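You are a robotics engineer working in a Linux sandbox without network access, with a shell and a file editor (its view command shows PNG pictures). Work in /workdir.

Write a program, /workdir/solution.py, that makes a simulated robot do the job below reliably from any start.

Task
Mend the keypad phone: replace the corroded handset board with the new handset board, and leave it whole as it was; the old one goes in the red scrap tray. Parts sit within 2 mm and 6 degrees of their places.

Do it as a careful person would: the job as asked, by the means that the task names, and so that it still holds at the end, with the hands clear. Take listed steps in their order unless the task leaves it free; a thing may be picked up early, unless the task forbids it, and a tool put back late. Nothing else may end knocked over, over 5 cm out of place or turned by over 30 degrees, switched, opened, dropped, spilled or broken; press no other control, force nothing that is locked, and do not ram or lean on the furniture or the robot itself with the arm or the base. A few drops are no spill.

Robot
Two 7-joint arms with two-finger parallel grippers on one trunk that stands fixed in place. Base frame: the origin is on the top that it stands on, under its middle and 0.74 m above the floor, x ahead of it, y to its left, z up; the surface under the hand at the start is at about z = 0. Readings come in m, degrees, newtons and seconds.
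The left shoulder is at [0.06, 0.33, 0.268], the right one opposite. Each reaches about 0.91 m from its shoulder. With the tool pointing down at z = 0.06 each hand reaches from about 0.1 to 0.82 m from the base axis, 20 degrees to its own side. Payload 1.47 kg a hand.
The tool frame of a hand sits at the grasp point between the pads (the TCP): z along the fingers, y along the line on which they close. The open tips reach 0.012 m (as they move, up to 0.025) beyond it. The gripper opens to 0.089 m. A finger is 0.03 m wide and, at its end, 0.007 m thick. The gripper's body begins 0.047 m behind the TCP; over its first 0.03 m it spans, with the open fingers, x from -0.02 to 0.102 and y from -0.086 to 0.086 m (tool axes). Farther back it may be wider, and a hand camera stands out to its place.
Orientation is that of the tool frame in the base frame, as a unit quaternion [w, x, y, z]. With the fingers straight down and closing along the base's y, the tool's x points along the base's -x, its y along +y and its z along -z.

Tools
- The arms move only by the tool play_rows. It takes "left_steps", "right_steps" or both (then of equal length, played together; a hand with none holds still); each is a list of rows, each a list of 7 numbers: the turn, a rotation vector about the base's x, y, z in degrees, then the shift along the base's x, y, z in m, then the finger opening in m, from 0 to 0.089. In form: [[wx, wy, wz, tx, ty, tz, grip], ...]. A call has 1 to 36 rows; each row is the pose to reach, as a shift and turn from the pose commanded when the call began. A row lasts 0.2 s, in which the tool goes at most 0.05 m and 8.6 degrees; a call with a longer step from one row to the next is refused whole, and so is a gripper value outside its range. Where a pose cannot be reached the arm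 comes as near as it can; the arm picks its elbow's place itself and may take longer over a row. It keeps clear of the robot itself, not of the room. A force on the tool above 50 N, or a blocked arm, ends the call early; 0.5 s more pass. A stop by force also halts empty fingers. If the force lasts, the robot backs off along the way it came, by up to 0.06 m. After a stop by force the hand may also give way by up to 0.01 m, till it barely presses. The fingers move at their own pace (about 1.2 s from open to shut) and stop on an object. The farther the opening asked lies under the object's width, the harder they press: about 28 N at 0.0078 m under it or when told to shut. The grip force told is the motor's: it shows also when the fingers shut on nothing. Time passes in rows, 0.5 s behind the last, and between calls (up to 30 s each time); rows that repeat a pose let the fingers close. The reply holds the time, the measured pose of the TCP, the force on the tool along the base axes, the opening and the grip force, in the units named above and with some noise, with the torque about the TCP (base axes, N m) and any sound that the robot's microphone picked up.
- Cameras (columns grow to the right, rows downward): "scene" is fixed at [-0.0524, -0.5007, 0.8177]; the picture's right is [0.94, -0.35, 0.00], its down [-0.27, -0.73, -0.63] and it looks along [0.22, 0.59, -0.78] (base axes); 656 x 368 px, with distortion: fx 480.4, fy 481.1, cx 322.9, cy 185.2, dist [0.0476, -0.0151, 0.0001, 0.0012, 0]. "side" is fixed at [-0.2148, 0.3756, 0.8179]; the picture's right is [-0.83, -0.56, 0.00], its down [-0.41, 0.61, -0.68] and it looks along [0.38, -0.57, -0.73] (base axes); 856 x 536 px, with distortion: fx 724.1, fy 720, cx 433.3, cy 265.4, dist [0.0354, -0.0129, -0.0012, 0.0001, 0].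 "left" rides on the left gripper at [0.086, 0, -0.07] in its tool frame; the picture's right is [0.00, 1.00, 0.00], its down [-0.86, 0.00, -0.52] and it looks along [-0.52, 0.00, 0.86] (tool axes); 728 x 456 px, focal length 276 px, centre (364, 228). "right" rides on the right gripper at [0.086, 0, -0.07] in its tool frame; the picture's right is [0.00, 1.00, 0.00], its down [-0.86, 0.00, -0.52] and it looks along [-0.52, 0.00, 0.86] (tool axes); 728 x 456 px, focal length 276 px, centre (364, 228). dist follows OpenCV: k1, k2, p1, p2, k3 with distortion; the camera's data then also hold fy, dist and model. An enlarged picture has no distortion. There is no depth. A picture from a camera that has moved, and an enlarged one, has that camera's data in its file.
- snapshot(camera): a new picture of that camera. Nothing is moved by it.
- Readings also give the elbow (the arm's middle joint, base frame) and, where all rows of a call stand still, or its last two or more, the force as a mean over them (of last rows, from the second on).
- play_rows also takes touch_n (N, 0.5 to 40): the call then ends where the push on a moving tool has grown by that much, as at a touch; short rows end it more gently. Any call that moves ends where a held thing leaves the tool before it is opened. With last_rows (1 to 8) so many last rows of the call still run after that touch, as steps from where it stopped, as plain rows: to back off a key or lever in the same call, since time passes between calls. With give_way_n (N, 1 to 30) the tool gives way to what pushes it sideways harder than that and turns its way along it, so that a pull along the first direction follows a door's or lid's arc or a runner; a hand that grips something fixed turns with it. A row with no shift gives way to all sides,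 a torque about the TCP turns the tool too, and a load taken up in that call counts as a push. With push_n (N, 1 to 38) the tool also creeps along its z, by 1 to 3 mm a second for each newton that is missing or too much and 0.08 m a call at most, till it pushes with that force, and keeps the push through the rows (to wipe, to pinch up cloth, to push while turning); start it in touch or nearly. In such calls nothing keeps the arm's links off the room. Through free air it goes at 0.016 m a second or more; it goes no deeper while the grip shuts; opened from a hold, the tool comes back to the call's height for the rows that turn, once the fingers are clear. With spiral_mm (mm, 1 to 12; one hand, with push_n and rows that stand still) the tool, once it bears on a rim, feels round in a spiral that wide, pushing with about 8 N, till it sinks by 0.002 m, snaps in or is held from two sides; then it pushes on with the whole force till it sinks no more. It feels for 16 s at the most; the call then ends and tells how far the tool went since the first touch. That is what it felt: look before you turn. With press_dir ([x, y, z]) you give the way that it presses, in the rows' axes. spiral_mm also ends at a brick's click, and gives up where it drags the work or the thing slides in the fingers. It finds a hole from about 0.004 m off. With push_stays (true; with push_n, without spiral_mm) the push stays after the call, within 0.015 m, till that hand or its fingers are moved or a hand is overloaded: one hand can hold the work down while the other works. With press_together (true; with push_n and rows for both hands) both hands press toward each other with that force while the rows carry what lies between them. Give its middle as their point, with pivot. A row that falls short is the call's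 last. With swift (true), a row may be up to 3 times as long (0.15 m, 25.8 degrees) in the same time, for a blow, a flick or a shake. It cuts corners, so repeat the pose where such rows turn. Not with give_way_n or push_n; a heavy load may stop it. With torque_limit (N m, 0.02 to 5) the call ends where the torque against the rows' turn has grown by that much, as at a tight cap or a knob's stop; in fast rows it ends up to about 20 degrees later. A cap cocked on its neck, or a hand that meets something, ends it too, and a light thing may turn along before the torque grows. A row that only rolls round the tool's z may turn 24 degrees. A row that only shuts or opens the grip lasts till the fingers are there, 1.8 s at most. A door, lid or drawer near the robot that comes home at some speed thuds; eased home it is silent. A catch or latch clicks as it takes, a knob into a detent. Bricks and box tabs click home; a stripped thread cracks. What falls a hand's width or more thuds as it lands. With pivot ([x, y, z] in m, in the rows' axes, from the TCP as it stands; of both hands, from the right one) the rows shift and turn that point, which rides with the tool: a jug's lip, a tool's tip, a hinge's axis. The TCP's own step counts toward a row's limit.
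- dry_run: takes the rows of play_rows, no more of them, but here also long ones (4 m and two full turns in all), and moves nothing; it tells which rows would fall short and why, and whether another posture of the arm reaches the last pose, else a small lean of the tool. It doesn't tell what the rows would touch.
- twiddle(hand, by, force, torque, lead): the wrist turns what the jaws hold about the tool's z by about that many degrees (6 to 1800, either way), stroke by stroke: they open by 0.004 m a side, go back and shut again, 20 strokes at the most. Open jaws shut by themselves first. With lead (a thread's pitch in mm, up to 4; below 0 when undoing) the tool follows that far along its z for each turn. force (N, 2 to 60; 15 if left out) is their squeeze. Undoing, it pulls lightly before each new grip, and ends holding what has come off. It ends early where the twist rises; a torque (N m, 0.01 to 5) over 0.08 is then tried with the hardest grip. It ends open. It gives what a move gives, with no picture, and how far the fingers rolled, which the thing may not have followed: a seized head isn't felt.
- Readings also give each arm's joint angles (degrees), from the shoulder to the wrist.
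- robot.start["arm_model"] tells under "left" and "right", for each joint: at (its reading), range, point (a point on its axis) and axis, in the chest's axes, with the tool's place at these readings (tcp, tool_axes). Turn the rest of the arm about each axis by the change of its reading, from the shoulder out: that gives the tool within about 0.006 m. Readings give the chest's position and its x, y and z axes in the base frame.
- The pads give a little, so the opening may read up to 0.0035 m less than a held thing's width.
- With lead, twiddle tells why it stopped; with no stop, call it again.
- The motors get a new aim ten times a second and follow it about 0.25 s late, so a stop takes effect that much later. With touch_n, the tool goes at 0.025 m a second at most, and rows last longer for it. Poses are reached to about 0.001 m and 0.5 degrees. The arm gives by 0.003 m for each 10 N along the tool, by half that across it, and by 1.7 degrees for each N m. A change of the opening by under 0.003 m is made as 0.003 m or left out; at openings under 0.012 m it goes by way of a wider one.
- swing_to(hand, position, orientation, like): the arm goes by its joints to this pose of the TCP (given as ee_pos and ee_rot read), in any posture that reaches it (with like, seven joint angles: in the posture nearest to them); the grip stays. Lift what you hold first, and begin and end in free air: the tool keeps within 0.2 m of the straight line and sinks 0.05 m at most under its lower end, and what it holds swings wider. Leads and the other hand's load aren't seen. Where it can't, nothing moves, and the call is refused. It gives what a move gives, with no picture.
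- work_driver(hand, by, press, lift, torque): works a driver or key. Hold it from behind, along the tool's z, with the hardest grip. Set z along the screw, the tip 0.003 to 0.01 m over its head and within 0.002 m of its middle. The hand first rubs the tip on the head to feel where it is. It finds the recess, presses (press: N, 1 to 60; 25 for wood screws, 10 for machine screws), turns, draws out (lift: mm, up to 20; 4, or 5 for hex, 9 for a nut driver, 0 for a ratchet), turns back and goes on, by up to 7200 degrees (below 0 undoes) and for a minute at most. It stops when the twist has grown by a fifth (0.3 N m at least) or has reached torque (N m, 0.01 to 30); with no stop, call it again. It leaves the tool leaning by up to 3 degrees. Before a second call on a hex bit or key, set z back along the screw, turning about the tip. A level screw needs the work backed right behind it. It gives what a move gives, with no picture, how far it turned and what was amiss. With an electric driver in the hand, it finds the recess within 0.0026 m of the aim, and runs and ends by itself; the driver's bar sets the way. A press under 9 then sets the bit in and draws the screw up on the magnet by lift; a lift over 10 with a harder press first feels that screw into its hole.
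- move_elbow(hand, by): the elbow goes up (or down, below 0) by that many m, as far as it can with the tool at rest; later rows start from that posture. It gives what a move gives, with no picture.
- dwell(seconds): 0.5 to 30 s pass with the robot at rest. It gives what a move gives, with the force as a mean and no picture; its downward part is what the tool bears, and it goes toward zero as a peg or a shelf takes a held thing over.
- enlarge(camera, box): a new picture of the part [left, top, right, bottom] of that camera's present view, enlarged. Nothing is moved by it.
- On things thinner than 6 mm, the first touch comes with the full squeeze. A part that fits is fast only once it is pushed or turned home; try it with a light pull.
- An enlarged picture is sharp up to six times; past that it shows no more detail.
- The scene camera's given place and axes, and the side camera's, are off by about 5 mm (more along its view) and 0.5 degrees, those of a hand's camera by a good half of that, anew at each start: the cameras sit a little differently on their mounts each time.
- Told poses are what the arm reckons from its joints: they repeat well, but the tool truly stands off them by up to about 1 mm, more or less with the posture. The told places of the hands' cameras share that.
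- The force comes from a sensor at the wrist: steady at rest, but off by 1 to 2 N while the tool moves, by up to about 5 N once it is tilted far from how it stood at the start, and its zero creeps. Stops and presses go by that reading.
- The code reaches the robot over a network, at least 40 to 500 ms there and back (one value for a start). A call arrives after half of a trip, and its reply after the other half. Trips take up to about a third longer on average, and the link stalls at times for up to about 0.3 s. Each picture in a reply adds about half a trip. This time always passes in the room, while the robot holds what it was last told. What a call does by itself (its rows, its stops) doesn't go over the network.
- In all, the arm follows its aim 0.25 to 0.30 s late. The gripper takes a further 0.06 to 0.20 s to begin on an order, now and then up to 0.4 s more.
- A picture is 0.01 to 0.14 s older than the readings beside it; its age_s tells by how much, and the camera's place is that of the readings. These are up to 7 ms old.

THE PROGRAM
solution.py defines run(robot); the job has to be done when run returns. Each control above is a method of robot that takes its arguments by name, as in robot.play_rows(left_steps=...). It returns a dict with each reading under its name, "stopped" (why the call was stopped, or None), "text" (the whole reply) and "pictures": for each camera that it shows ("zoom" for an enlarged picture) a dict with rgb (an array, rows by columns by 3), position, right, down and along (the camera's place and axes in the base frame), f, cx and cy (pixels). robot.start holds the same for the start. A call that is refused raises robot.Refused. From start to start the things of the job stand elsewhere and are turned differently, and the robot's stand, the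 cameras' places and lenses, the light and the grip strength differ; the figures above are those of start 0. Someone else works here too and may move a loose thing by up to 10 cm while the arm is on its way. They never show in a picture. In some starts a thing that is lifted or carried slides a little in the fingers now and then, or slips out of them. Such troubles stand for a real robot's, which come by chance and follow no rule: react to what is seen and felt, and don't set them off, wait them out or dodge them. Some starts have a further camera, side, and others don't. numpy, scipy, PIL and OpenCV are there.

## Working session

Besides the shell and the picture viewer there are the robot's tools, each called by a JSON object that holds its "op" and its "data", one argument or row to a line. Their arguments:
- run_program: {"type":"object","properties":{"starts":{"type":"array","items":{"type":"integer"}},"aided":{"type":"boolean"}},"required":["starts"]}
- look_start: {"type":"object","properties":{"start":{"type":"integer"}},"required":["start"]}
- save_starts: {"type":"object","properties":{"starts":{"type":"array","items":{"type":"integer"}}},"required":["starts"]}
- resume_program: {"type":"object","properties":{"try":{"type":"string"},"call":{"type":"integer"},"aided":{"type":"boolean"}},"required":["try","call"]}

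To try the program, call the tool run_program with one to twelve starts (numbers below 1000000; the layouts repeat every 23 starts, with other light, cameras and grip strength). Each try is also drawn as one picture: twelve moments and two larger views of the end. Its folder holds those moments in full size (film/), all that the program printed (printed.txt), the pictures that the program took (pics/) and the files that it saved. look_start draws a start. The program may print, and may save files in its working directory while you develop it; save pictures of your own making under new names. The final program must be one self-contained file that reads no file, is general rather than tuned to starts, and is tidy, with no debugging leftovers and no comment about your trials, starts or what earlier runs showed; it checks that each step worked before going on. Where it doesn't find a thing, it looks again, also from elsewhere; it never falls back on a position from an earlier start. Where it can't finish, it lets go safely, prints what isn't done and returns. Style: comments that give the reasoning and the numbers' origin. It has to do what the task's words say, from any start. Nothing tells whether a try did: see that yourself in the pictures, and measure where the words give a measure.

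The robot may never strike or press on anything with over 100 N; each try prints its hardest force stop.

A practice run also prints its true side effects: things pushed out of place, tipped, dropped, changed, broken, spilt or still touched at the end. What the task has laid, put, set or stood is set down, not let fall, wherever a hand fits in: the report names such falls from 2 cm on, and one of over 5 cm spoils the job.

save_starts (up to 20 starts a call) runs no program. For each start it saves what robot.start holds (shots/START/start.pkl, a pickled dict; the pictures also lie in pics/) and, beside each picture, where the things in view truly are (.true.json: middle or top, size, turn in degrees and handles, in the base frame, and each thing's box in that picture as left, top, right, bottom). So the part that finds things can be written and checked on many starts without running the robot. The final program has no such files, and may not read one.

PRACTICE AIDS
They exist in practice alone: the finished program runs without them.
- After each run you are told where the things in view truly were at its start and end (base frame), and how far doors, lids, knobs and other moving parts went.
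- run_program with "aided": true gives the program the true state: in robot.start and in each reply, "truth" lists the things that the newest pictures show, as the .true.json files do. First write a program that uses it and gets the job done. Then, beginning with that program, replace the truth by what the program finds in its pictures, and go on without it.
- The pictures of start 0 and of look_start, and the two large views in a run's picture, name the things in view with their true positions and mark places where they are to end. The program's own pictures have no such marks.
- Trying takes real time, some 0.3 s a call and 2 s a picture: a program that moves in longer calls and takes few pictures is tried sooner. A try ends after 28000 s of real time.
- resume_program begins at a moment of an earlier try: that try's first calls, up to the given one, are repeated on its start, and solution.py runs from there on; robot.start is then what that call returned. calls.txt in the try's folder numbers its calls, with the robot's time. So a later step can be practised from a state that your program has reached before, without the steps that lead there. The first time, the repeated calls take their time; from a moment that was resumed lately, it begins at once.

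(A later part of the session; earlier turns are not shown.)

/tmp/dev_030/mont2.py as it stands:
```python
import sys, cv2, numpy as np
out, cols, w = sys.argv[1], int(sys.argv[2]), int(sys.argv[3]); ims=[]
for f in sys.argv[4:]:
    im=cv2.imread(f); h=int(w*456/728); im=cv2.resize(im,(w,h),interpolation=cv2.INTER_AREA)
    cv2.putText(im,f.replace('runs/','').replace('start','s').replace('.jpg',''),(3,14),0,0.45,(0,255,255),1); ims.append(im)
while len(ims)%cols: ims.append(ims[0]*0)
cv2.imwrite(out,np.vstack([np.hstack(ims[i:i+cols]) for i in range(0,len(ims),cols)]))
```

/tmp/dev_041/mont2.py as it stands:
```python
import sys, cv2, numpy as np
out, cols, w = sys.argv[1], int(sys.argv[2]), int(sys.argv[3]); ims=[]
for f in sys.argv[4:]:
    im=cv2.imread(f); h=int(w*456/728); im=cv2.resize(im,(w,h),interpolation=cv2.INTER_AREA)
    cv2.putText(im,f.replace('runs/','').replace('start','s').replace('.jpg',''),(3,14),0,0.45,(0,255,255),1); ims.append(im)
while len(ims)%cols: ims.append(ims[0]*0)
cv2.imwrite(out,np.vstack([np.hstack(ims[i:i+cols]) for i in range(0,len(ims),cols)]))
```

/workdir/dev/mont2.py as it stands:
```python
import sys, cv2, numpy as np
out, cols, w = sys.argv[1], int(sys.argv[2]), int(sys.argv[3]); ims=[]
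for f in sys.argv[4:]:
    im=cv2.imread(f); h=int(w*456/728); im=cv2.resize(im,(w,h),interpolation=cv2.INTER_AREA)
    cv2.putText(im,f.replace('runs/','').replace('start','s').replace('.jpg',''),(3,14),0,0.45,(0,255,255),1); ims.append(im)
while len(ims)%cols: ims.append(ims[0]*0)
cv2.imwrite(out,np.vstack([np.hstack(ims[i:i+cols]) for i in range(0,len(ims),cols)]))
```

View /tmp/m.png

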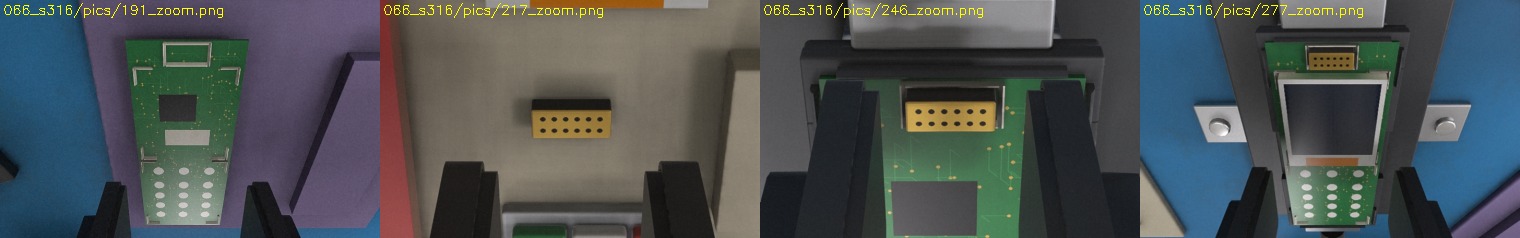

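{"op": "run_program", "data": {
  "starts": [324,325,326,327,328,329,330,331,332,333,334]
}}

```text
start 324: the program ran to its end; ended at 601 s after 290 calls; force stops 0; side effects: none; picture: runs/067_start324/film.png
truly, at the start (base frame, m): new handset board middle [0.055, -0.126, 0.015], turned -69.0 degrees; keypad middle [0.163, 0.0, 0.031], turned -90.0 degrees; small display middle [0.211, 0.0, 0.029], turned -90.0 degrees; front cover middle [0.19, 0.0, 0.029], turned -90.0 degrees; scrap top [0.273, -0.203, 0.006], turned -111.0 degrees; leaflet middle [0.501, -0.071, 0.133], turned -93.0 degrees; red scrap tray middle [0.273, -0.203, 0.015], turned -111.0 degrees; cream cover rest middle [0.185, 0.185, 0.008], turned -90.0 degrees; clamp jaw middle [0.18, -0.451, 0.015], turned -90.0 degrees; purple board rest middle [0.069, -0.161, 0.008], turned -69.0 degrees; clamp jaw middle [0.12, -0.451, 0.015], turned -90.0 degrees; thumb nut middle [0.247, -0.56, 0.014], turned -90.0 degrees; grey clamp rest middle [0.185, -0.515, 0.008], turned -90.0 degrees
truly, at the end (base frame, m): new handset board middle [0.19, 0.0, 0.027], turned -90.0 degrees; keypad middle [0.163, 0.0, 0.031], turned -90.0 degrees; small display middle [0.212, 0.0, 0.029], turned -90.0 degrees; receiver capsule middle [0.239, 0.0, 0.029], turned -89.0 degrees; front cover middle [0.19, 0.0, 0.029], turned -90.0 degrees; corroded handset board middle [0.274, -0.204, 0.007], turned 158.0 degrees; scrap top [0.273, -0.203, 0.006], turned -111.0 degrees; washer middle [0.247, -0.492, 0.015], turned -90.0 degrees; thumb nut middle [0.247, -0.56, 0.014], turned -90.0 degrees; washer middle [0.247, -0.447, 0.015], turned -90.0 degrees; cleaned circuit board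 middle [0.185, -0.545, 0.015], turned -90.0 degrees; brown return box right front ear middle [0.271, 0.631, 0.002], turned to -0.0 degrees (shut 90.0, open 0.0); leaflet middle [0.469, -0.74, 0.133], turned -90.0 degrees; clamp jaw middle [0.18, -0.451, 0.015], turned -90.0 degrees; grey clamp rest middle [0.185, -0.515, 0.008], turned -90.0 degrees; mended orange phone middle [0.15, 0.465, 0.008], turned -90.0 degrees
truly, parts that move: brown return box right front ear turns from 90 (shut) to 0 (open) degrees: -0 at the start, -0 to -0 on the way, -0 at the end; brown return box inner wall turns from 90 (shut) to 0 (open) degrees: -0 at the start, -0 to -0 on the way, -0 at the end; brown return box wall top turns from 90 (shut) to 0 (open) degrees: -0 at the start, -0 to -0 on the way, -0 at the end; brown return box front wall turns from 90 (shut) to 0 (open) degrees: -0 at the start, -0 to -0 on the way, -0 at the end; brown return box right side turns from 90 (shut) to 0 (open) degrees: 0 at the start, 0 to 0 on the way, 0 at the end; brown return box left front ear turns from 90 (shut) to 0 (open) degrees: -0 at the start, -0 to -0 on the way, -0 at the end

start 325: the program ran to its end; ended at 591 s after 297 calls; force stops 0; side effects: none; picture: runs/067_start325/film.png
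truly, at the start (base frame, m): new handset board middle [0.095, -0.132, 0.015], turned -100.0 degrees; keypad middle [0.163, 0.0, 0.031], turned -90.0 degrees; small display middle [0.211, 0.0, 0.029], turned -90.0 degrees; front cover middle [0.19, 0.0, 0.029], turned -90.0 degrees; scrap top [0.258, -0.142, 0.006], turned -64.0 degrees; leaflet middle [0.486, 0.099, 0.133], turned -88.0 degrees; washer middle [0.247, -0.447, 0.015], turned -90.0 degrees; red scrap tray middle [0.258, -0.142, 0.015], turned -64.0 degrees; washer middle [0.247, -0.492, 0.015], turned -90.0 degrees; cream cover rest middle [0.185, 0.185, 0.008], turned -90.0 degrees; clamp jaw middle [0.18, -0.451, 0.015], turned -90.0 degrees; thumb nut middle [0.247, -0.56, 0.014], turned -90.0 degrees; grey clamp rest middle [0.185, -0.515, 0.008], turned -90.0 degrees; purple board rest middle [0.089, -0.169, 0.008], turned -100.0 degrees
truly, at the end (base frame, m): new handset board middle [0.19, 0.0, 0.027], turned -90.0 degrees; keypad middle [0.164, 0.0, 0.031], turned -90.0 degrees; small display middle [0.212, 0.0, 0.029], turned -90.0 degrees; receiver capsule middle [0.239, 0.0, 0.029], turned -90.0 degrees; front cover middle [0.19, 0.0, 0.029], turned -90.0 degrees; corroded handset board middle [0.258, -0.143, 0.007], turned -154.0 degrees; scrap top [0.258, -0.142, 0.006], turned -64.0 degrees; washer middle [0.247, -0.492, 0.015], turned -90.0 degrees; thumb nut middle [0.247, -0.56, 0.014], turned -90.0 degrees; washer middle [0.247, -0.447, 0.015], turned -90.0 degrees; cleaned circuit board middle [0.185, -0.545, 0.015], turned -90.0 degrees; brown return box right front ear middle [0.271, 0.631, 0.002], turned to -0.0 degrees (shut 90.0, open 0.0); leaflet middle [0.469,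 -0.74, 0.133], turned -90.0 degrees; clamp jaw middle [0.18, -0.451, 0.015], turned -90.0 degrees; grey clamp rest middle [0.185, -0.515, 0.008], turned -90.0 degrees; mended orange phone middle [0.15, 0.465, 0.008], turned -90.0 degrees
truly, parts that move: brown return box right front ear turns from 90 (shut) to 0 (open) degrees: -0 at the start, -0 to -0 on the way, -0 at the end; brown return box inner wall turns from 90 (shut) to 0 (open) degrees: -0 at the start, -0 to -0 on the way, -0 at the end; brown return box wall top turns from 90 (shut) to 0 (open) degrees: -0 at the start, -0 to -0 on the way, -0 at the end; brown return box front wall turns from 90 (shut) to 0 (open) degrees: -0 at the start, -0 to -0 on the way, -0 at the end; brown return box right side turns from 90 (shut) to 0 (open) degrees: 0 at the start, 0 to 0 on the way, 0 at the end

start 326: the program ran to its end; ended at 504 s after 300 calls; force stops 0; side effects: none; picture: runs/067_start326/film.png
truly, at the start (base frame, m): new handset board middle [0.114, -0.145, 0.015], turned -90.0 degrees; keypad middle [0.163, 0.0, 0.031], turned -90.0 degrees; small display middle [0.211, 0.0, 0.029], turned -90.0 degrees; front cover middle [0.19, 0.0, 0.029], turned -90.0 degrees; scrap top [0.261, -0.216, 0.006], turned -89.0 degrees; leaflet middle [0.501, 0.066, 0.133], turned -82.0 degrees; cream cover rest middle [0.185, 0.185, 0.008], turned -90.0 degrees; washer middle [0.247, -0.447, 0.015], turned -90.0 degrees; washer middle [0.247, -0.492, 0.015], turned -90.0 degrees; red scrap tray middle [0.261, -0.216, 0.015], turned -89.0 degrees; leaflet middle [0.469, -0.74, 0.133], turned -90.0 degrees; thumb nut middle [0.247, -0.56, 0.014], turned -90.0 degrees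; clamp jaw middle [0.18, -0.451, 0.015], turned -90.0 degrees; grey clamp rest middle [0.185, -0.515, 0.008], turned -90.0 degrees; cleaned circuit board middle [0.185, -0.545, 0.015], turned -90.0 degrees
truly, at the end (base frame, m): new handset board middle [0.19, 0.0, 0.027], turned -90.0 degrees; keypad middle [0.163, 0.0, 0.031], turned -90.0 degrees; small display middle [0.212, 0.0, 0.029], turned -90.0 degrees; receiver capsule middle [0.24, 0.0, 0.029], turned -90.0 degrees; front cover middle [0.19, 0.0, 0.029], turned -90.0 degrees; corroded handset board middle [0.26, -0.216, 0.007], turned -179.0 degrees; scrap top [0.261, -0.216, 0.006], turned -89.0 degrees; washer middle [0.247, -0.492, 0.015], turned -90.0 degrees; thumb nut middle [0.247, -0.56, 0.014], turned -90.0 degrees; washer middle [0.247, -0.447, 0.015], turned -90.0 degrees; cleaned circuit board middle [0.185, -0.545, 0.015], turned -90.0 degrees; leaflet middle [0.469, -0.74, 0.133], turned -90.0 degrees; clamp jaw middle [0.18, -0.451, 0.015], turned -90.0 degrees; grey clamp rest middle [0.185, -0.515, 0.008], turned -90.0 degrees; mended orange phone middle [0.15, 0.465, 0.008], turned -90.0 degrees; brown return box inner wall middle [0.15, 0.577, 0.002], turned to -0.0 degrees (shut 90.0, open 0.0)
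truly, parts that move: brown return box inner wall turns from 90 (shut) to 0 (open) degrees: -0 at the start, -0 to -0 on the way, -0 at the end

start 327: the program ran to its end; ended at 548 s after 298 calls; force stops 0; side effects: none; picture: runs/067_start327/film.png
truly, at the start (base frame, m): new handset board middle [0.066, -0.115, 0.015], turned -103.0 degrees; keypad middle [0.163, 0.0, 0.031], turned -90.0 degrees; small display middle [0.211, 0.0, 0.029], turned -90.0 degrees; front cover middle [0.19, 0.0, 0.029], turned -90.0 degrees; scrap top [0.216, -0.211, 0.006], turned -102.0 degrees; leaflet middle [0.478, 0.096, 0.133], turned -88.0 degrees; red scrap tray middle [0.216, -0.211, 0.015], turned -102.0 degrees; cream cover rest middle [0.185, 0.185, 0.008], turned -90.0 degrees; clamp jaw middle [0.18, -0.451, 0.015], turned -90.0 degrees
truly, at the end (base frame, m): new handset board middle [0.19, 0.0, 0.027], turned -90.0 degrees; keypad middle [0.163, 0.0, 0.031], turned -90.0 degrees; small display middle [0.212, 0.0, 0.029], turned -90.0 degrees; receiver capsule middle [0.239, 0.0, 0.029], turned -91.0 degrees; front cover middle [0.19, 0.0, 0.029], turned -90.0 degrees; corroded handset board middle [0.216, -0.211, 0.007], turned 168.0 degrees; scrap top [0.216, -0.211, 0.006], turned -102.0 degrees; washer middle [0.247, -0.492, 0.015], turned -90.0 degrees; thumb nut middle [0.247, -0.56, 0.014], turned -90.0 degrees; washer middle [0.247, -0.447, 0.015], turned -90.0 degrees; cleaned circuit board middle [0.185, -0.545, 0.015], turned -90.0 degrees; brown return box right front ear middle [0.271, 0.631, 0.002], turned to -0.0 degrees (shut 90.0, open 0.0); leaflet middle [0.469, -0.74, 0.133], turned -90.0 degrees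; clamp jaw middle [0.18, -0.451, 0.015], turned -90.0 degrees; grey clamp rest middle [0.185, -0.515, 0.008], turned -90.0 degrees; mended orange phone middle [0.15, 0.465, 0.008], turned -90.0 degrees
truly, parts that move: brown return box right front ear turns from 90 (shut) to 0 (open) degrees: -0 at the start, -0 to -0 on the way, -0 at the end; brown return box inner wall turns from 90 (shut) to 0 (open) degrees: -0 at the start, -0 to -0 on the way, -0 at the end; brown return box front wall turns from 90 (shut) to 0 (open) degrees: -0 at the start, -0 to -0 on the way, -0 at the end; brown return box left front ear turns from 90 (shut) to 0 (open) degrees: -0 at the start, -0 to -0 on the way, -0 at the end

start 328: the program ran to its end; ended at 626 s after 340 calls; force stops 0; side effects: none; picture: runs/067_start328/film.png
truly, at the start (base frame, m): new handset board middle [0.099, -0.148, 0.015], turned -85.0 degrees; keypad middle [0.163, 0.0, 0.031], turned -90.0 degrees; small display middle [0.211, 0.0, 0.029], turned -90.0 degrees; front cover middle [0.19, 0.0, 0.029], turned -90.0 degrees; scrap top [0.3, -0.17, 0.006], turned -111.0 degrees; leaflet middle [0.496, -0.033, 0.133], turned -91.0 degrees; red scrap tray middle [0.3, -0.17, 0.015], turned -111.0 degrees; cream cover rest middle [0.185, 0.185, 0.008], turned -90.0 degrees; washer middle [0.247, -0.447, 0.015], turned -90.0 degrees; washer middle [0.247, -0.492, 0.015], turned -90.0 degrees; clamp jaw middle [0.18, -0.451, 0.015], turned -90.0 degrees; purple board rest middle [0.102, -0.186, 0.008], turned -85.0 degrees
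truly, at the end (base frame, m): new handset board middle [0.19, 0.0, 0.027], turned -90.0 degrees; keypad middle [0.163, 0.0, 0.031], turned -90.0 degrees; small display middle [0.212, 0.0, 0.029], turned -90.0 degrees; receiver capsule middle [0.239, 0.0, 0.029], turned -89.0 degrees; front cover middle [0.19, 0.0, 0.029], turned -90.0 degrees; corroded handset board middle [0.3, -0.171, 0.007], turned 159.0 degrees; scrap top [0.3, -0.17, 0.006], turned -111.0 degrees; washer middle [0.247, -0.492, 0.015], turned -90.0 degrees; thumb nut middle [0.247, -0.56, 0.014], turned -90.0 degrees; washer middle [0.247, -0.447, 0.015], turned -90.0 degrees; cleaned circuit board middle [0.185, -0.545, 0.015], turned -90.0 degrees; leaflet middle [0.469, -0.74, 0.133], turned -90.0 degrees; brown return box right front ear middle [0.271, 0.631, 0.002], turned to -0.0 degrees (shut 90.0, open 0.0); clamp jaw middle [0.18, -0.451, 0.015], turned -90.0 degrees; grey clamp rest middle [0.185, -0.515, 0.008], turned -90.0 degrees; mended orange phone middle [0.15, 0.465, 0.008], turned -90.0 degrees
truly, parts that move: brown return box right front ear turns from 90 (shut) to 0 (open) degrees: -0 at the start, -0 to -0 on the way, -0 at the end; brown return box inner wall turns from 90 (shut) to 0 (open) degrees: -0 at the start, -0 to -0 on the way, -0 at the end; brown return box wall top turns from 90 (shut) to 0 (open) degrees: -0 at the start, -0 to -0 on the way, -0 at the end; brown return box front wall turns from 90 (shut) to 0 (open) degrees: -0 at the start, -0 to -0 on the way, -0 at the end; brown return box right side turns from 90 (shut) to 0 (open) degrees: 0 at the start, 0 to 0 on the way, 0 at the end; brown return box left front ear turns from 90 (shut) to 0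 (open) degrees: -0 at the start, -0 to -0 on the way, -0 at the end
Trying again: the keypad slipped out of the fingers.

start 329: the program ran to its end; ended at 521 s after 287 calls; force stops 0; side effects: none; picture: runs/067_start329/film.png
truly, at the start (base frame, m): new handset board middle [0.092, -0.113, 0.015], turned -100.0 degrees; keypad middle [0.163, 0.0, 0.031], turned -90.0 degrees; small display middle [0.211, 0.0, 0.029], turned -90.0 degrees; front cover middle [0.19, 0.0, 0.029], turned -90.0 degrees; scrap top [0.256, -0.219, 0.006], turned -93.0 degrees; leaflet middle [0.484, 0.052, 0.133], turned -96.0 degrees; red scrap tray middle [0.256, -0.219, 0.015], turned -93.0 degrees; washer middle [0.247, -0.447, 0.015], turned -90.0 degrees; cream cover rest middle [0.185, 0.185, 0.008], turned -90.0 degrees; washer middle [0.247, -0.492, 0.015], turned -90.0 degrees; clamp jaw middle [0.18, -0.451, 0.015], turned -90.0 degrees; clamp jaw middle [0.12, -0.451, 0.015], turned -90.0 degrees; thumb nut middle [0.247, -0.56, 0.014], turned -90.0 degrees; grey clamp rest middle [0.185, -0.515, 0.008], turned -90.0 degrees
truly, at the end (base frame, m): new handset board middle [0.19, 0.0, 0.027], turned -90.0 degrees; keypad middle [0.163, 0.0, 0.031], turned -90.0 degrees; small display middle [0.211, 0.0, 0.029], turned -90.0 degrees; receiver capsule middle [0.239, 0.0, 0.029], turned -90.0 degrees; front cover middle [0.19, 0.0, 0.029], turned -90.0 degrees; corroded handset board middle [0.256, -0.22, 0.007], turned 177.0 degrees; scrap top [0.256, -0.219, 0.006], turned -93.0 degrees; washer middle [0.247, -0.492, 0.015], turned -90.0 degrees; thumb nut middle [0.247, -0.56, 0.014], turned -90.0 degrees; washer middle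 [0.247, -0.447, 0.015], turned -90.0 degrees; cleaned circuit board middle [0.185, -0.545, 0.015], turned -90.0 degrees; leaflet middle [0.469, -0.74, 0.133], turned -90.0 degrees; brown return box right front ear middle [0.271, 0.631, 0.002], turned to -0.0 degrees (shut 90.0, open 0.0); clamp jaw middle [0.18, -0.451, 0.015], turned -90.0 degrees; grey clamp rest middle [0.185, -0.515, 0.008], turned -90.0 degrees; mended orange phone middle [0.15, 0.465, 0.008], turned -90.0 degrees
truly, parts that move: brown return box right front ear turns from 90 (shut) to 0 (open) degrees: -0 at the start, -0 to -0 on the way, -0 at the end; brown return box inner wall turns from 90 (shut) to 0 (open) degrees: -0 at the start, -0 to -0 on the way, -0 at the end; brown return box front wall turns from 90 (shut) to 0 (open) degrees: -0 at the start, -0 to -0 on the way, -0 at the end; brown return box right side turns from 90 (shut) to 0 (open) degrees: 0 at the start, 0 to 0 on the way, 0 at the end; brown return box left front ear turns from 90 (shut) to 0 (open) degrees: -0 at the start, -0 to -0 on the way, -0 at the end

start 330: the program ran to its end; ended at 584 s after 315 calls; force stops 0; side effects: none; picture: runs/067_start330/film.png
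truly, at the start (base frame, m): new handset board middle [0.086, -0.101, 0.015], turned -89.0 degrees; keypad middle [0.163, 0.0, 0.031], turned -90.0 degrees; small display middle [0.211, 0.0, 0.029], turned -90.0 degrees; front cover middle [0.19, 0.0, 0.029], turned -90.0 degrees; scrap top [0.245, -0.216, 0.006], turned -83.0 degrees; leaflet middle [0.501, -0.09, 0.133], turned -91.0 degrees; red scrap tray middle [0.245, -0.216, 0.015], turned -83.0 degrees; cream cover rest middle [0.185, 0.185, 0.008], turned -90.0 degrees; clamp jaw middle [0.18, -0.451, 0.015], turned -90.0 degrees; purple board rest middle [0.086, -0.139, 0.008], turned -89.0 degrees
truly, at the end (base frame, m): new handset board middle [0.19, 0.0, 0.027], turned -90.0 degrees; keypad middle [0.164, 0.0, 0.031], turned -90.0 degrees; small display middle [0.212, 0.0, 0.029], turned -90.0 degrees; receiver capsule middle [0.239, 0.0, 0.029], turned -90.0 degrees; front cover middle [0.19, 0.0, 0.029], turned -90.0 degrees; corroded handset board middle [0.245, -0.217, 0.007], turned -173.0 degrees; scrap top [0.245, -0.216, 0.006], turned -83.0 degrees; washer middle [0.247, -0.492, 0.015], turned -90.0 degrees; thumb nut middle [0.247, -0.56, 0.014], turned -90.0 degrees; washer middle [0.247, -0.447, 0.015], turned -90.0 degrees; cleaned circuit board middle [0.185, -0.545, 0.015], turned -90.0 degrees; brown return box right front ear middle [0.271, 0.631, 0.002], turned to -0.0 degrees (shut 90.0, open 0.0); leaflet middle [0.469, -0.74, 0.133], turned -90.0 degrees; clamp jaw middle [0.18, -0.451, 0.015], turned -90.0 degrees; grey clamp rest middle [0.185, -0.515, 0.008], turned -90.0 degrees; mended orange phone middle [0.15, 0.465, 0.008], turned -90.0 degrees
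truly, parts that move: brown return box right front ear turns from 90 (shut) to 0 (open) degrees: -0 at the start, -0 to -0 on the way, -0 at the end; brown return box inner wall turns from 90 (shut) to 0 (open) degrees: -0 at the start, -0 to -0 on the way, -0 at the end; brown return box wall top turns from 90 (shut) to 0 (open) degrees: -0 at the start, -0 to -0 on the way, -0 at the end; brown return box front wall turns from 90 (shut) to 0 (open) degrees: -0 at the start, -0 to -0 on the way, -0 at the end; brown return box right side turns from 90 (shut) to 0 (open) degrees: 0 at the start, 0 to 0 on the way, 0 at the end; brown return box left front ear turns from 90 (shut) to 0 (open) degrees: -0 at the start, -0 to -0 on the way, -0 at the end

start 331: the program ran to its end; ended at 609 s after 309 calls; force stops 0; side effects: none; picture: runs/067_start331/film.png
truly, at the start (base frame, m): new handset board middle [0.075, -0.14, 0.015], turned -101.0 degrees; keypad middle [0.163, 0.0, 0.031], turned -90.0 degrees; small display middle [0.211, 0.0, 0.029], turned -90.0 degrees; front cover middle [0.19, 0.0, 0.029], turned -90.0 degrees; scrap top [0.243, -0.193, 0.006], turned -89.0 degrees; leaflet middle [0.502, 0.047, 0.133], turned -96.0 degrees; red scrap tray middle [0.243, -0.193, 0.015], turned -89.0 degrees; clamp jaw middle [0.18, -0.451, 0.015], turned -90.0 degrees; thumb nut middle [0.247, -0.56, 0.014], turned -90.0 degrees; cream cover rest middle [0.185, 0.185, 0.008], turned -90.0 degrees; grey clamp rest middle [0.185, -0.515, 0.008], turned -90.0 degrees; cleaned circuit board middle [0.185, -0.545, 0.015], turned -90.0 degrees; clamp jaw middle [0.12, -0.451, 0.015], turned -90.0 degrees; leaflet middle [0.469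, -0.74, 0.133], turned -90.0 degrees
truly, at the end (base frame, m): new handset board middle [0.19, 0.0, 0.027], turned -90.0 degrees; keypad middle [0.163, 0.0, 0.031], turned -90.0 degrees; small display middle [0.212, 0.0, 0.029], turned -90.0 degrees; receiver capsule middle [0.239, 0.0, 0.029], turned -92.0 degrees; front cover middle [0.19, 0.0, 0.029], turned -90.0 degrees; corroded handset board middle [0.243, -0.194, 0.007], turned -179.0 degrees; scrap top [0.243, -0.194, 0.006], turned -89.0 degrees; washer middle [0.247, -0.492, 0.015], turned -90.0 degrees; thumb nut middle [0.247, -0.56, 0.014], turned -90.0 degrees; washer middle [0.247, -0.447, 0.015], turned -90.0 degrees; cleaned circuit board middle [0.185, -0.545, 0.015], turned -90.0 degrees; leaflet middle [0.469, -0.74, 0.133], turned -90.0 degrees; clamp jaw middle [0.18, -0.451, 0.015], turned -90.0 degrees; grey clamp rest middle [0.185, -0.515, 0.008], turned -90.0 degrees; mended orange phone middle [0.15, 0.465, 0.008], turned -90.0 degrees; brown return box inner wall middle [0.15, 0.577, 0.002], turned to -0.0 degrees (shut 90.0, open 0.0)
truly, parts that move: brown return box front wall turns from 90 (shut) to 0 (open) degrees: -0 at the start, -0 to -0 on the way, -0 at the end; brown return box inner wall turns from 90 (shut) to 0 (open) degrees: -0 at the start, -0 to -0 on the way, -0 at the end

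start 332: the program ran to its end; ended at 539 s after 300 calls; force stops 0; side effects: none; picture: runs/067_start332/film.png
truly, at the start (base frame, m): new handset board middle [0.052, -0.146, 0.015], turned -92.0 degrees; keypad middle [0.163, 0.0, 0.031], turned -90.0 degrees; small display middle [0.211, 0.0, 0.029], turned -90.0 degrees; front cover middle [0.19, 0.0, 0.029], turned -90.0 degrees; scrap top [0.268, -0.143, 0.006], turned -102.0 degrees; leaflet middle [0.459, -0.096, 0.133], turned -95.0 degrees; red scrap tray middle [0.268, -0.143, 0.015], turned -102.0 degrees; washer middle [0.247, -0.447, 0.015], turned -90.0 degrees; cream cover rest middle [0.185, 0.185, 0.008], turned -90.0 degrees; washer middle [0.247, -0.492, 0.015], turned -90.0 degrees; clamp jaw middle [0.18, -0.451, 0.015], turned -90.0 degrees; clamp jaw middle [0.12, -0.451, 0.015], turned -90.0 degrees
truly, at the end (base frame, m): new handset board middle [0.19, 0.0, 0.027], turned -90.0 degrees; keypad middle [0.163, 0.0, 0.031], turned -90.0 degrees; small display middle [0.211, 0.0, 0.029], turned -90.0 degrees; receiver capsule middle [0.239, 0.0, 0.029], turned -90.0 degrees; front cover middle [0.19, 0.0, 0.029], turned -90.0 degrees; corroded handset board middle [0.268, -0.144, 0.007], turned 168.0 degrees; scrap top [0.268, -0.144, 0.006], turned -102.0 degrees; washer middle [0.247, -0.492, 0.015], turned -90.0 degrees; thumb nut middle [0.247, -0.56, 0.014], turned -90.0 degrees; washer middle [0.247, -0.447, 0.015], turned -90.0 degrees; cleaned circuit board middle [0.185, -0.545, 0.015], turned -90.0 degrees; leaflet middle [0.469, -0.74, 0.133], turned -90.0 degrees; clamp jaw middle [0.18, -0.451, 0.015], turned -90.0 degrees; grey clamp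 rest middle [0.185, -0.515, 0.008], turned -90.0 degrees; mended orange phone middle [0.15, 0.465, 0.008], turned -90.0 degrees; brown return box inner wall middle [0.15, 0.577, 0.002], turned to -0.0 degrees (shut 90.0, open 0.0)
truly, parts that move: brown return box inner wall turns from 90 (shut) to 0 (open) degrees: -0 at the start, -0 to -0 on the way, -0 at the end; brown return box wall top turns from 90 (shut) to 0 (open) degrees: -0 at the start, -0 to -0 on the way, -0 at the end; brown return box front wall turns from 90 (shut) to 0 (open) degrees: -0 at the start, -0 to -0 on the way, -0 at the end; brown return box left front ear turns from 90 (shut) to 0 (open) degrees: -0 at the start, -0 to -0 on the way, -0 at the end
Trying again: the keypad slipped out of the fingers.

start 333: the program ran to its end; ended at 566 s after 325 calls; force stops 0; side effects: none; picture: runs/067_start333/film.png
truly, at the start (base frame, m): new handset board middle [0.079, -0.15, 0.015], turned -94.0 degrees; keypad middle [0.163, 0.0, 0.031], turned -90.0 degrees; small display middle [0.211, 0.0, 0.029], turned -90.0 degrees; front cover middle [0.19, 0.0, 0.029], turned -90.0 degrees; scrap top [0.248, -0.181, 0.006], turned -88.0 degrees; leaflet middle [0.474, 0.015, 0.133], turned -83.0 degrees; cream cover rest middle [0.185, 0.185, 0.008], turned -90.0 degrees; clamp jaw middle [0.18, -0.451, 0.015], turned -90.0 degrees; red scrap tray middle [0.248, -0.181, 0.015], turned -88.0 degrees; leaflet middle [0.469, -0.74, 0.133], turned -90.0 degrees; grey clamp rest middle [0.185, -0.515, 0.008], turned -90.0 degrees
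truly, at the end (base frame, m): new handset board middle [0.19, 0.0, 0.027], turned -90.0 degrees; keypad middle [0.163, 0.0, 0.031], turned -90.0 degrees; small display middle [0.212, 0.0, 0.029], turned -90.0 degrees; receiver capsule middle [0.24, 0.0, 0.029], turned -90.0 degrees; front cover middle [0.19, 0.0, 0.029], turned -90.0 degrees; corroded handset board middle [0.249, -0.182, 0.007], turned -178.0 degrees; scrap top [0.248, -0.181, 0.006], turned -88.0 degrees; washer middle [0.247, -0.492, 0.015], turned -90.0 degrees; thumb nut middle [0.247, -0.56, 0.014], turned -90.0 degrees; washer middle [0.247, -0.447, 0.015], turned -90.0 degrees; cleaned circuit board middle [0.185, -0.545, 0.015], turned -90.0 degrees; leaflet middle [0.469, -0.74, 0.133], turned -90.0 degrees; clamp jaw middle [0.18, -0.451, 0.015], turned -90.0 degrees; grey clamp rest middle [0.185, -0.515, 0.008], turned -90.0 degrees; mended orange phone middle [0.15, 0.465, 0.008], turned -90.0 degrees; copper heat sink middle [0.12, -0.555, 0.012], turned -90.0 degrees
Trying again: the front cover slipped out of the fingers.
Trying another grip: the fingers do not get down round the front cover.

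start 334: the program ran to its end; ended at 491 s after 298 calls; force stops 0; side effects: none; picture: runs/067_start334/film.png
truly, at the start (base frame, m): new handset board middle [0.092, -0.117, 0.015], turned -102.0 degrees; keypad middle [0.163, 0.0, 0.031], turned -90.0 degrees; small display middle [0.211, 0.0, 0.029], turned -90.0 degrees; front cover middle [0.19, 0.0, 0.029], turned -90.0 degrees; scrap top [0.245, -0.2, 0.006], turned -79.0 degrees; leaflet middle [0.463, -0.102, 0.133], turned -85.0 degrees; red scrap tray middle [0.245, -0.2, 0.015], turned -79.0 degrees; cream cover rest middle [0.185, 0.185, 0.008], turned -90.0 degrees
truly, at the end (base frame, m): new handset board middle [0.19, 0.0, 0.027], turned -90.0 degrees; keypad middle [0.163, 0.0, 0.031], turned -90.0 degrees; small display middle [0.212, 0.0, 0.029], turned -90.0 degrees; receiver capsule middle [0.239, 0.0, 0.029], turned -90.0 degrees; front cover middle [0.19, 0.0, 0.029], turned -90.0 degrees; corroded handset board middle [0.245, -0.201, 0.007], turned -169.0 degrees; scrap top [0.245, -0.2, 0.006], turned -79.0 degrees; washer middle [0.247, -0.492, 0.015], turned -90.0 degrees; thumb nut middle [0.247, -0.56, 0.014], turned -90.0 degrees; washer middle [0.247, -0.447, 0.015], turned -90.0 degrees; cleaned circuit board middle [0.185, -0.545, 0.015], turned -90.0 degrees; brown return box right front ear middle [0.271, 0.631, 0.002], turned to -0.0 degrees (shut 90.0, open 0.0); leaflet middle [0.469, -0.74, 0.133], turned -90.0 degrees; clamp jaw middle [0.18, -0.451, 0.015], turned -90.0 degrees; grey clamp rest middle [0.185, -0.515, 0.008], turned -90.0 degrees; mended orange phone middle [0.15, 0.465, 0.008], turned -90.0 degrees
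truly, parts that move: brown return box right front ear turns from 90 (shut) to 0 (open) degrees: -0 at the start, -0 to -0 on the way, -0 at the end; brown return box inner wall turns from 90 (shut) to 0 (open) degrees: -0 at the start, -0 to -0 on the way, -0 at the end; brown return box wall top turns from 90 (shut) to 0 (open) degrees: -0 at the start, -0 to -0 on the way, -0 at the end; brown return box front wall turns from 90 (shut) to 0 (open) degrees: -0 at the start, -0 to -0 on the way, -0 at the end; brown return box right side turns from 90 (shut) to 0 (open) degrees: 0 at the start, 0 to 0 on the way, 0 at the end
```

```bash
cd /workdir; python3 - <<'E'
import glob,os
fs=[sorted(glob.glob(d+'/pics/*zoom*.png'))[-1] for d in sorted(glob.glob('runs/067_start*'))]
os.system('python3 dev/mont2.py /tmp/m.png 4 360 '+' '.join(fs))
E
md5sum solution.py runs/067_start334/solution.py runs/066_start312/solution.py; grep -H . runs/06[67]_*/printed.txt | cut -c6-; grep -n -i "DBG\|truth\|open(\|pickle\|imwrite\|trial" solution.py
```

```text
29874f60a6144aab5e5cb274ca97aed8  solution.py
29874f60a6144aab5e5cb274ca97aed8  runs/067_start334/solution.py
29874f60a6144aab5e5cb274ca97aed8  runs/066_start312/solution.py
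066_start318/printed.txt:Trying again: the keypad slipped out of the fingers.
066_start318/printed.txt:Trying another grip: the fingers do not get down round the keypad.
066_start318/printed.txt:Trying another grip: the fingers do not get down round the keypad.
066_start318/printed.txt:Trying another grip: the fingers do not get down round the keypad.
066_start318/printed.txt:Trying another grip: the fingers do not get down round the keypad.
067_start328/printed.txt:Trying again: the keypad slipped out of the fingers.
067_start332/printed.txt:Trying again: the keypad slipped out of the fingers.
067_start333/printed.txt:Trying again: the front cover slipped out of the fingers.
067_start333/printed.txt:Trying another grip: the fingers do not get down round the front cover.
```

View /tmp/m.png

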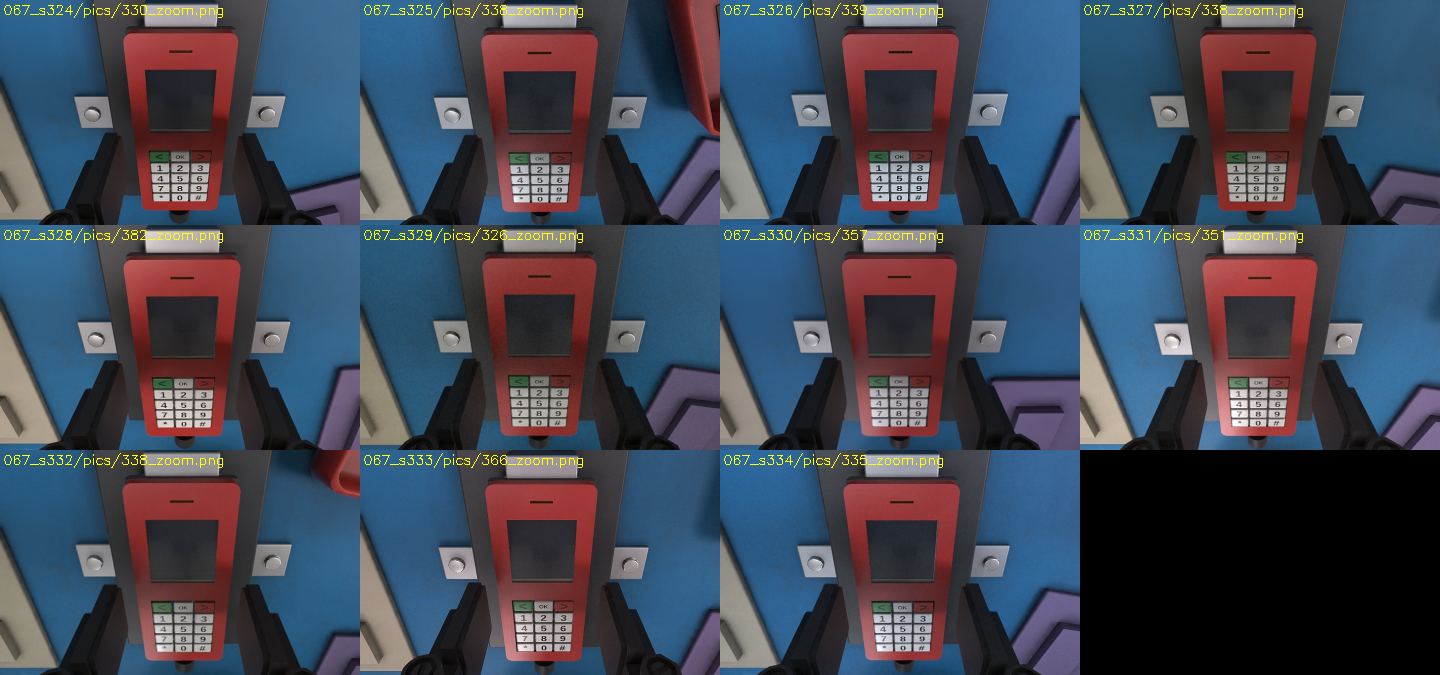

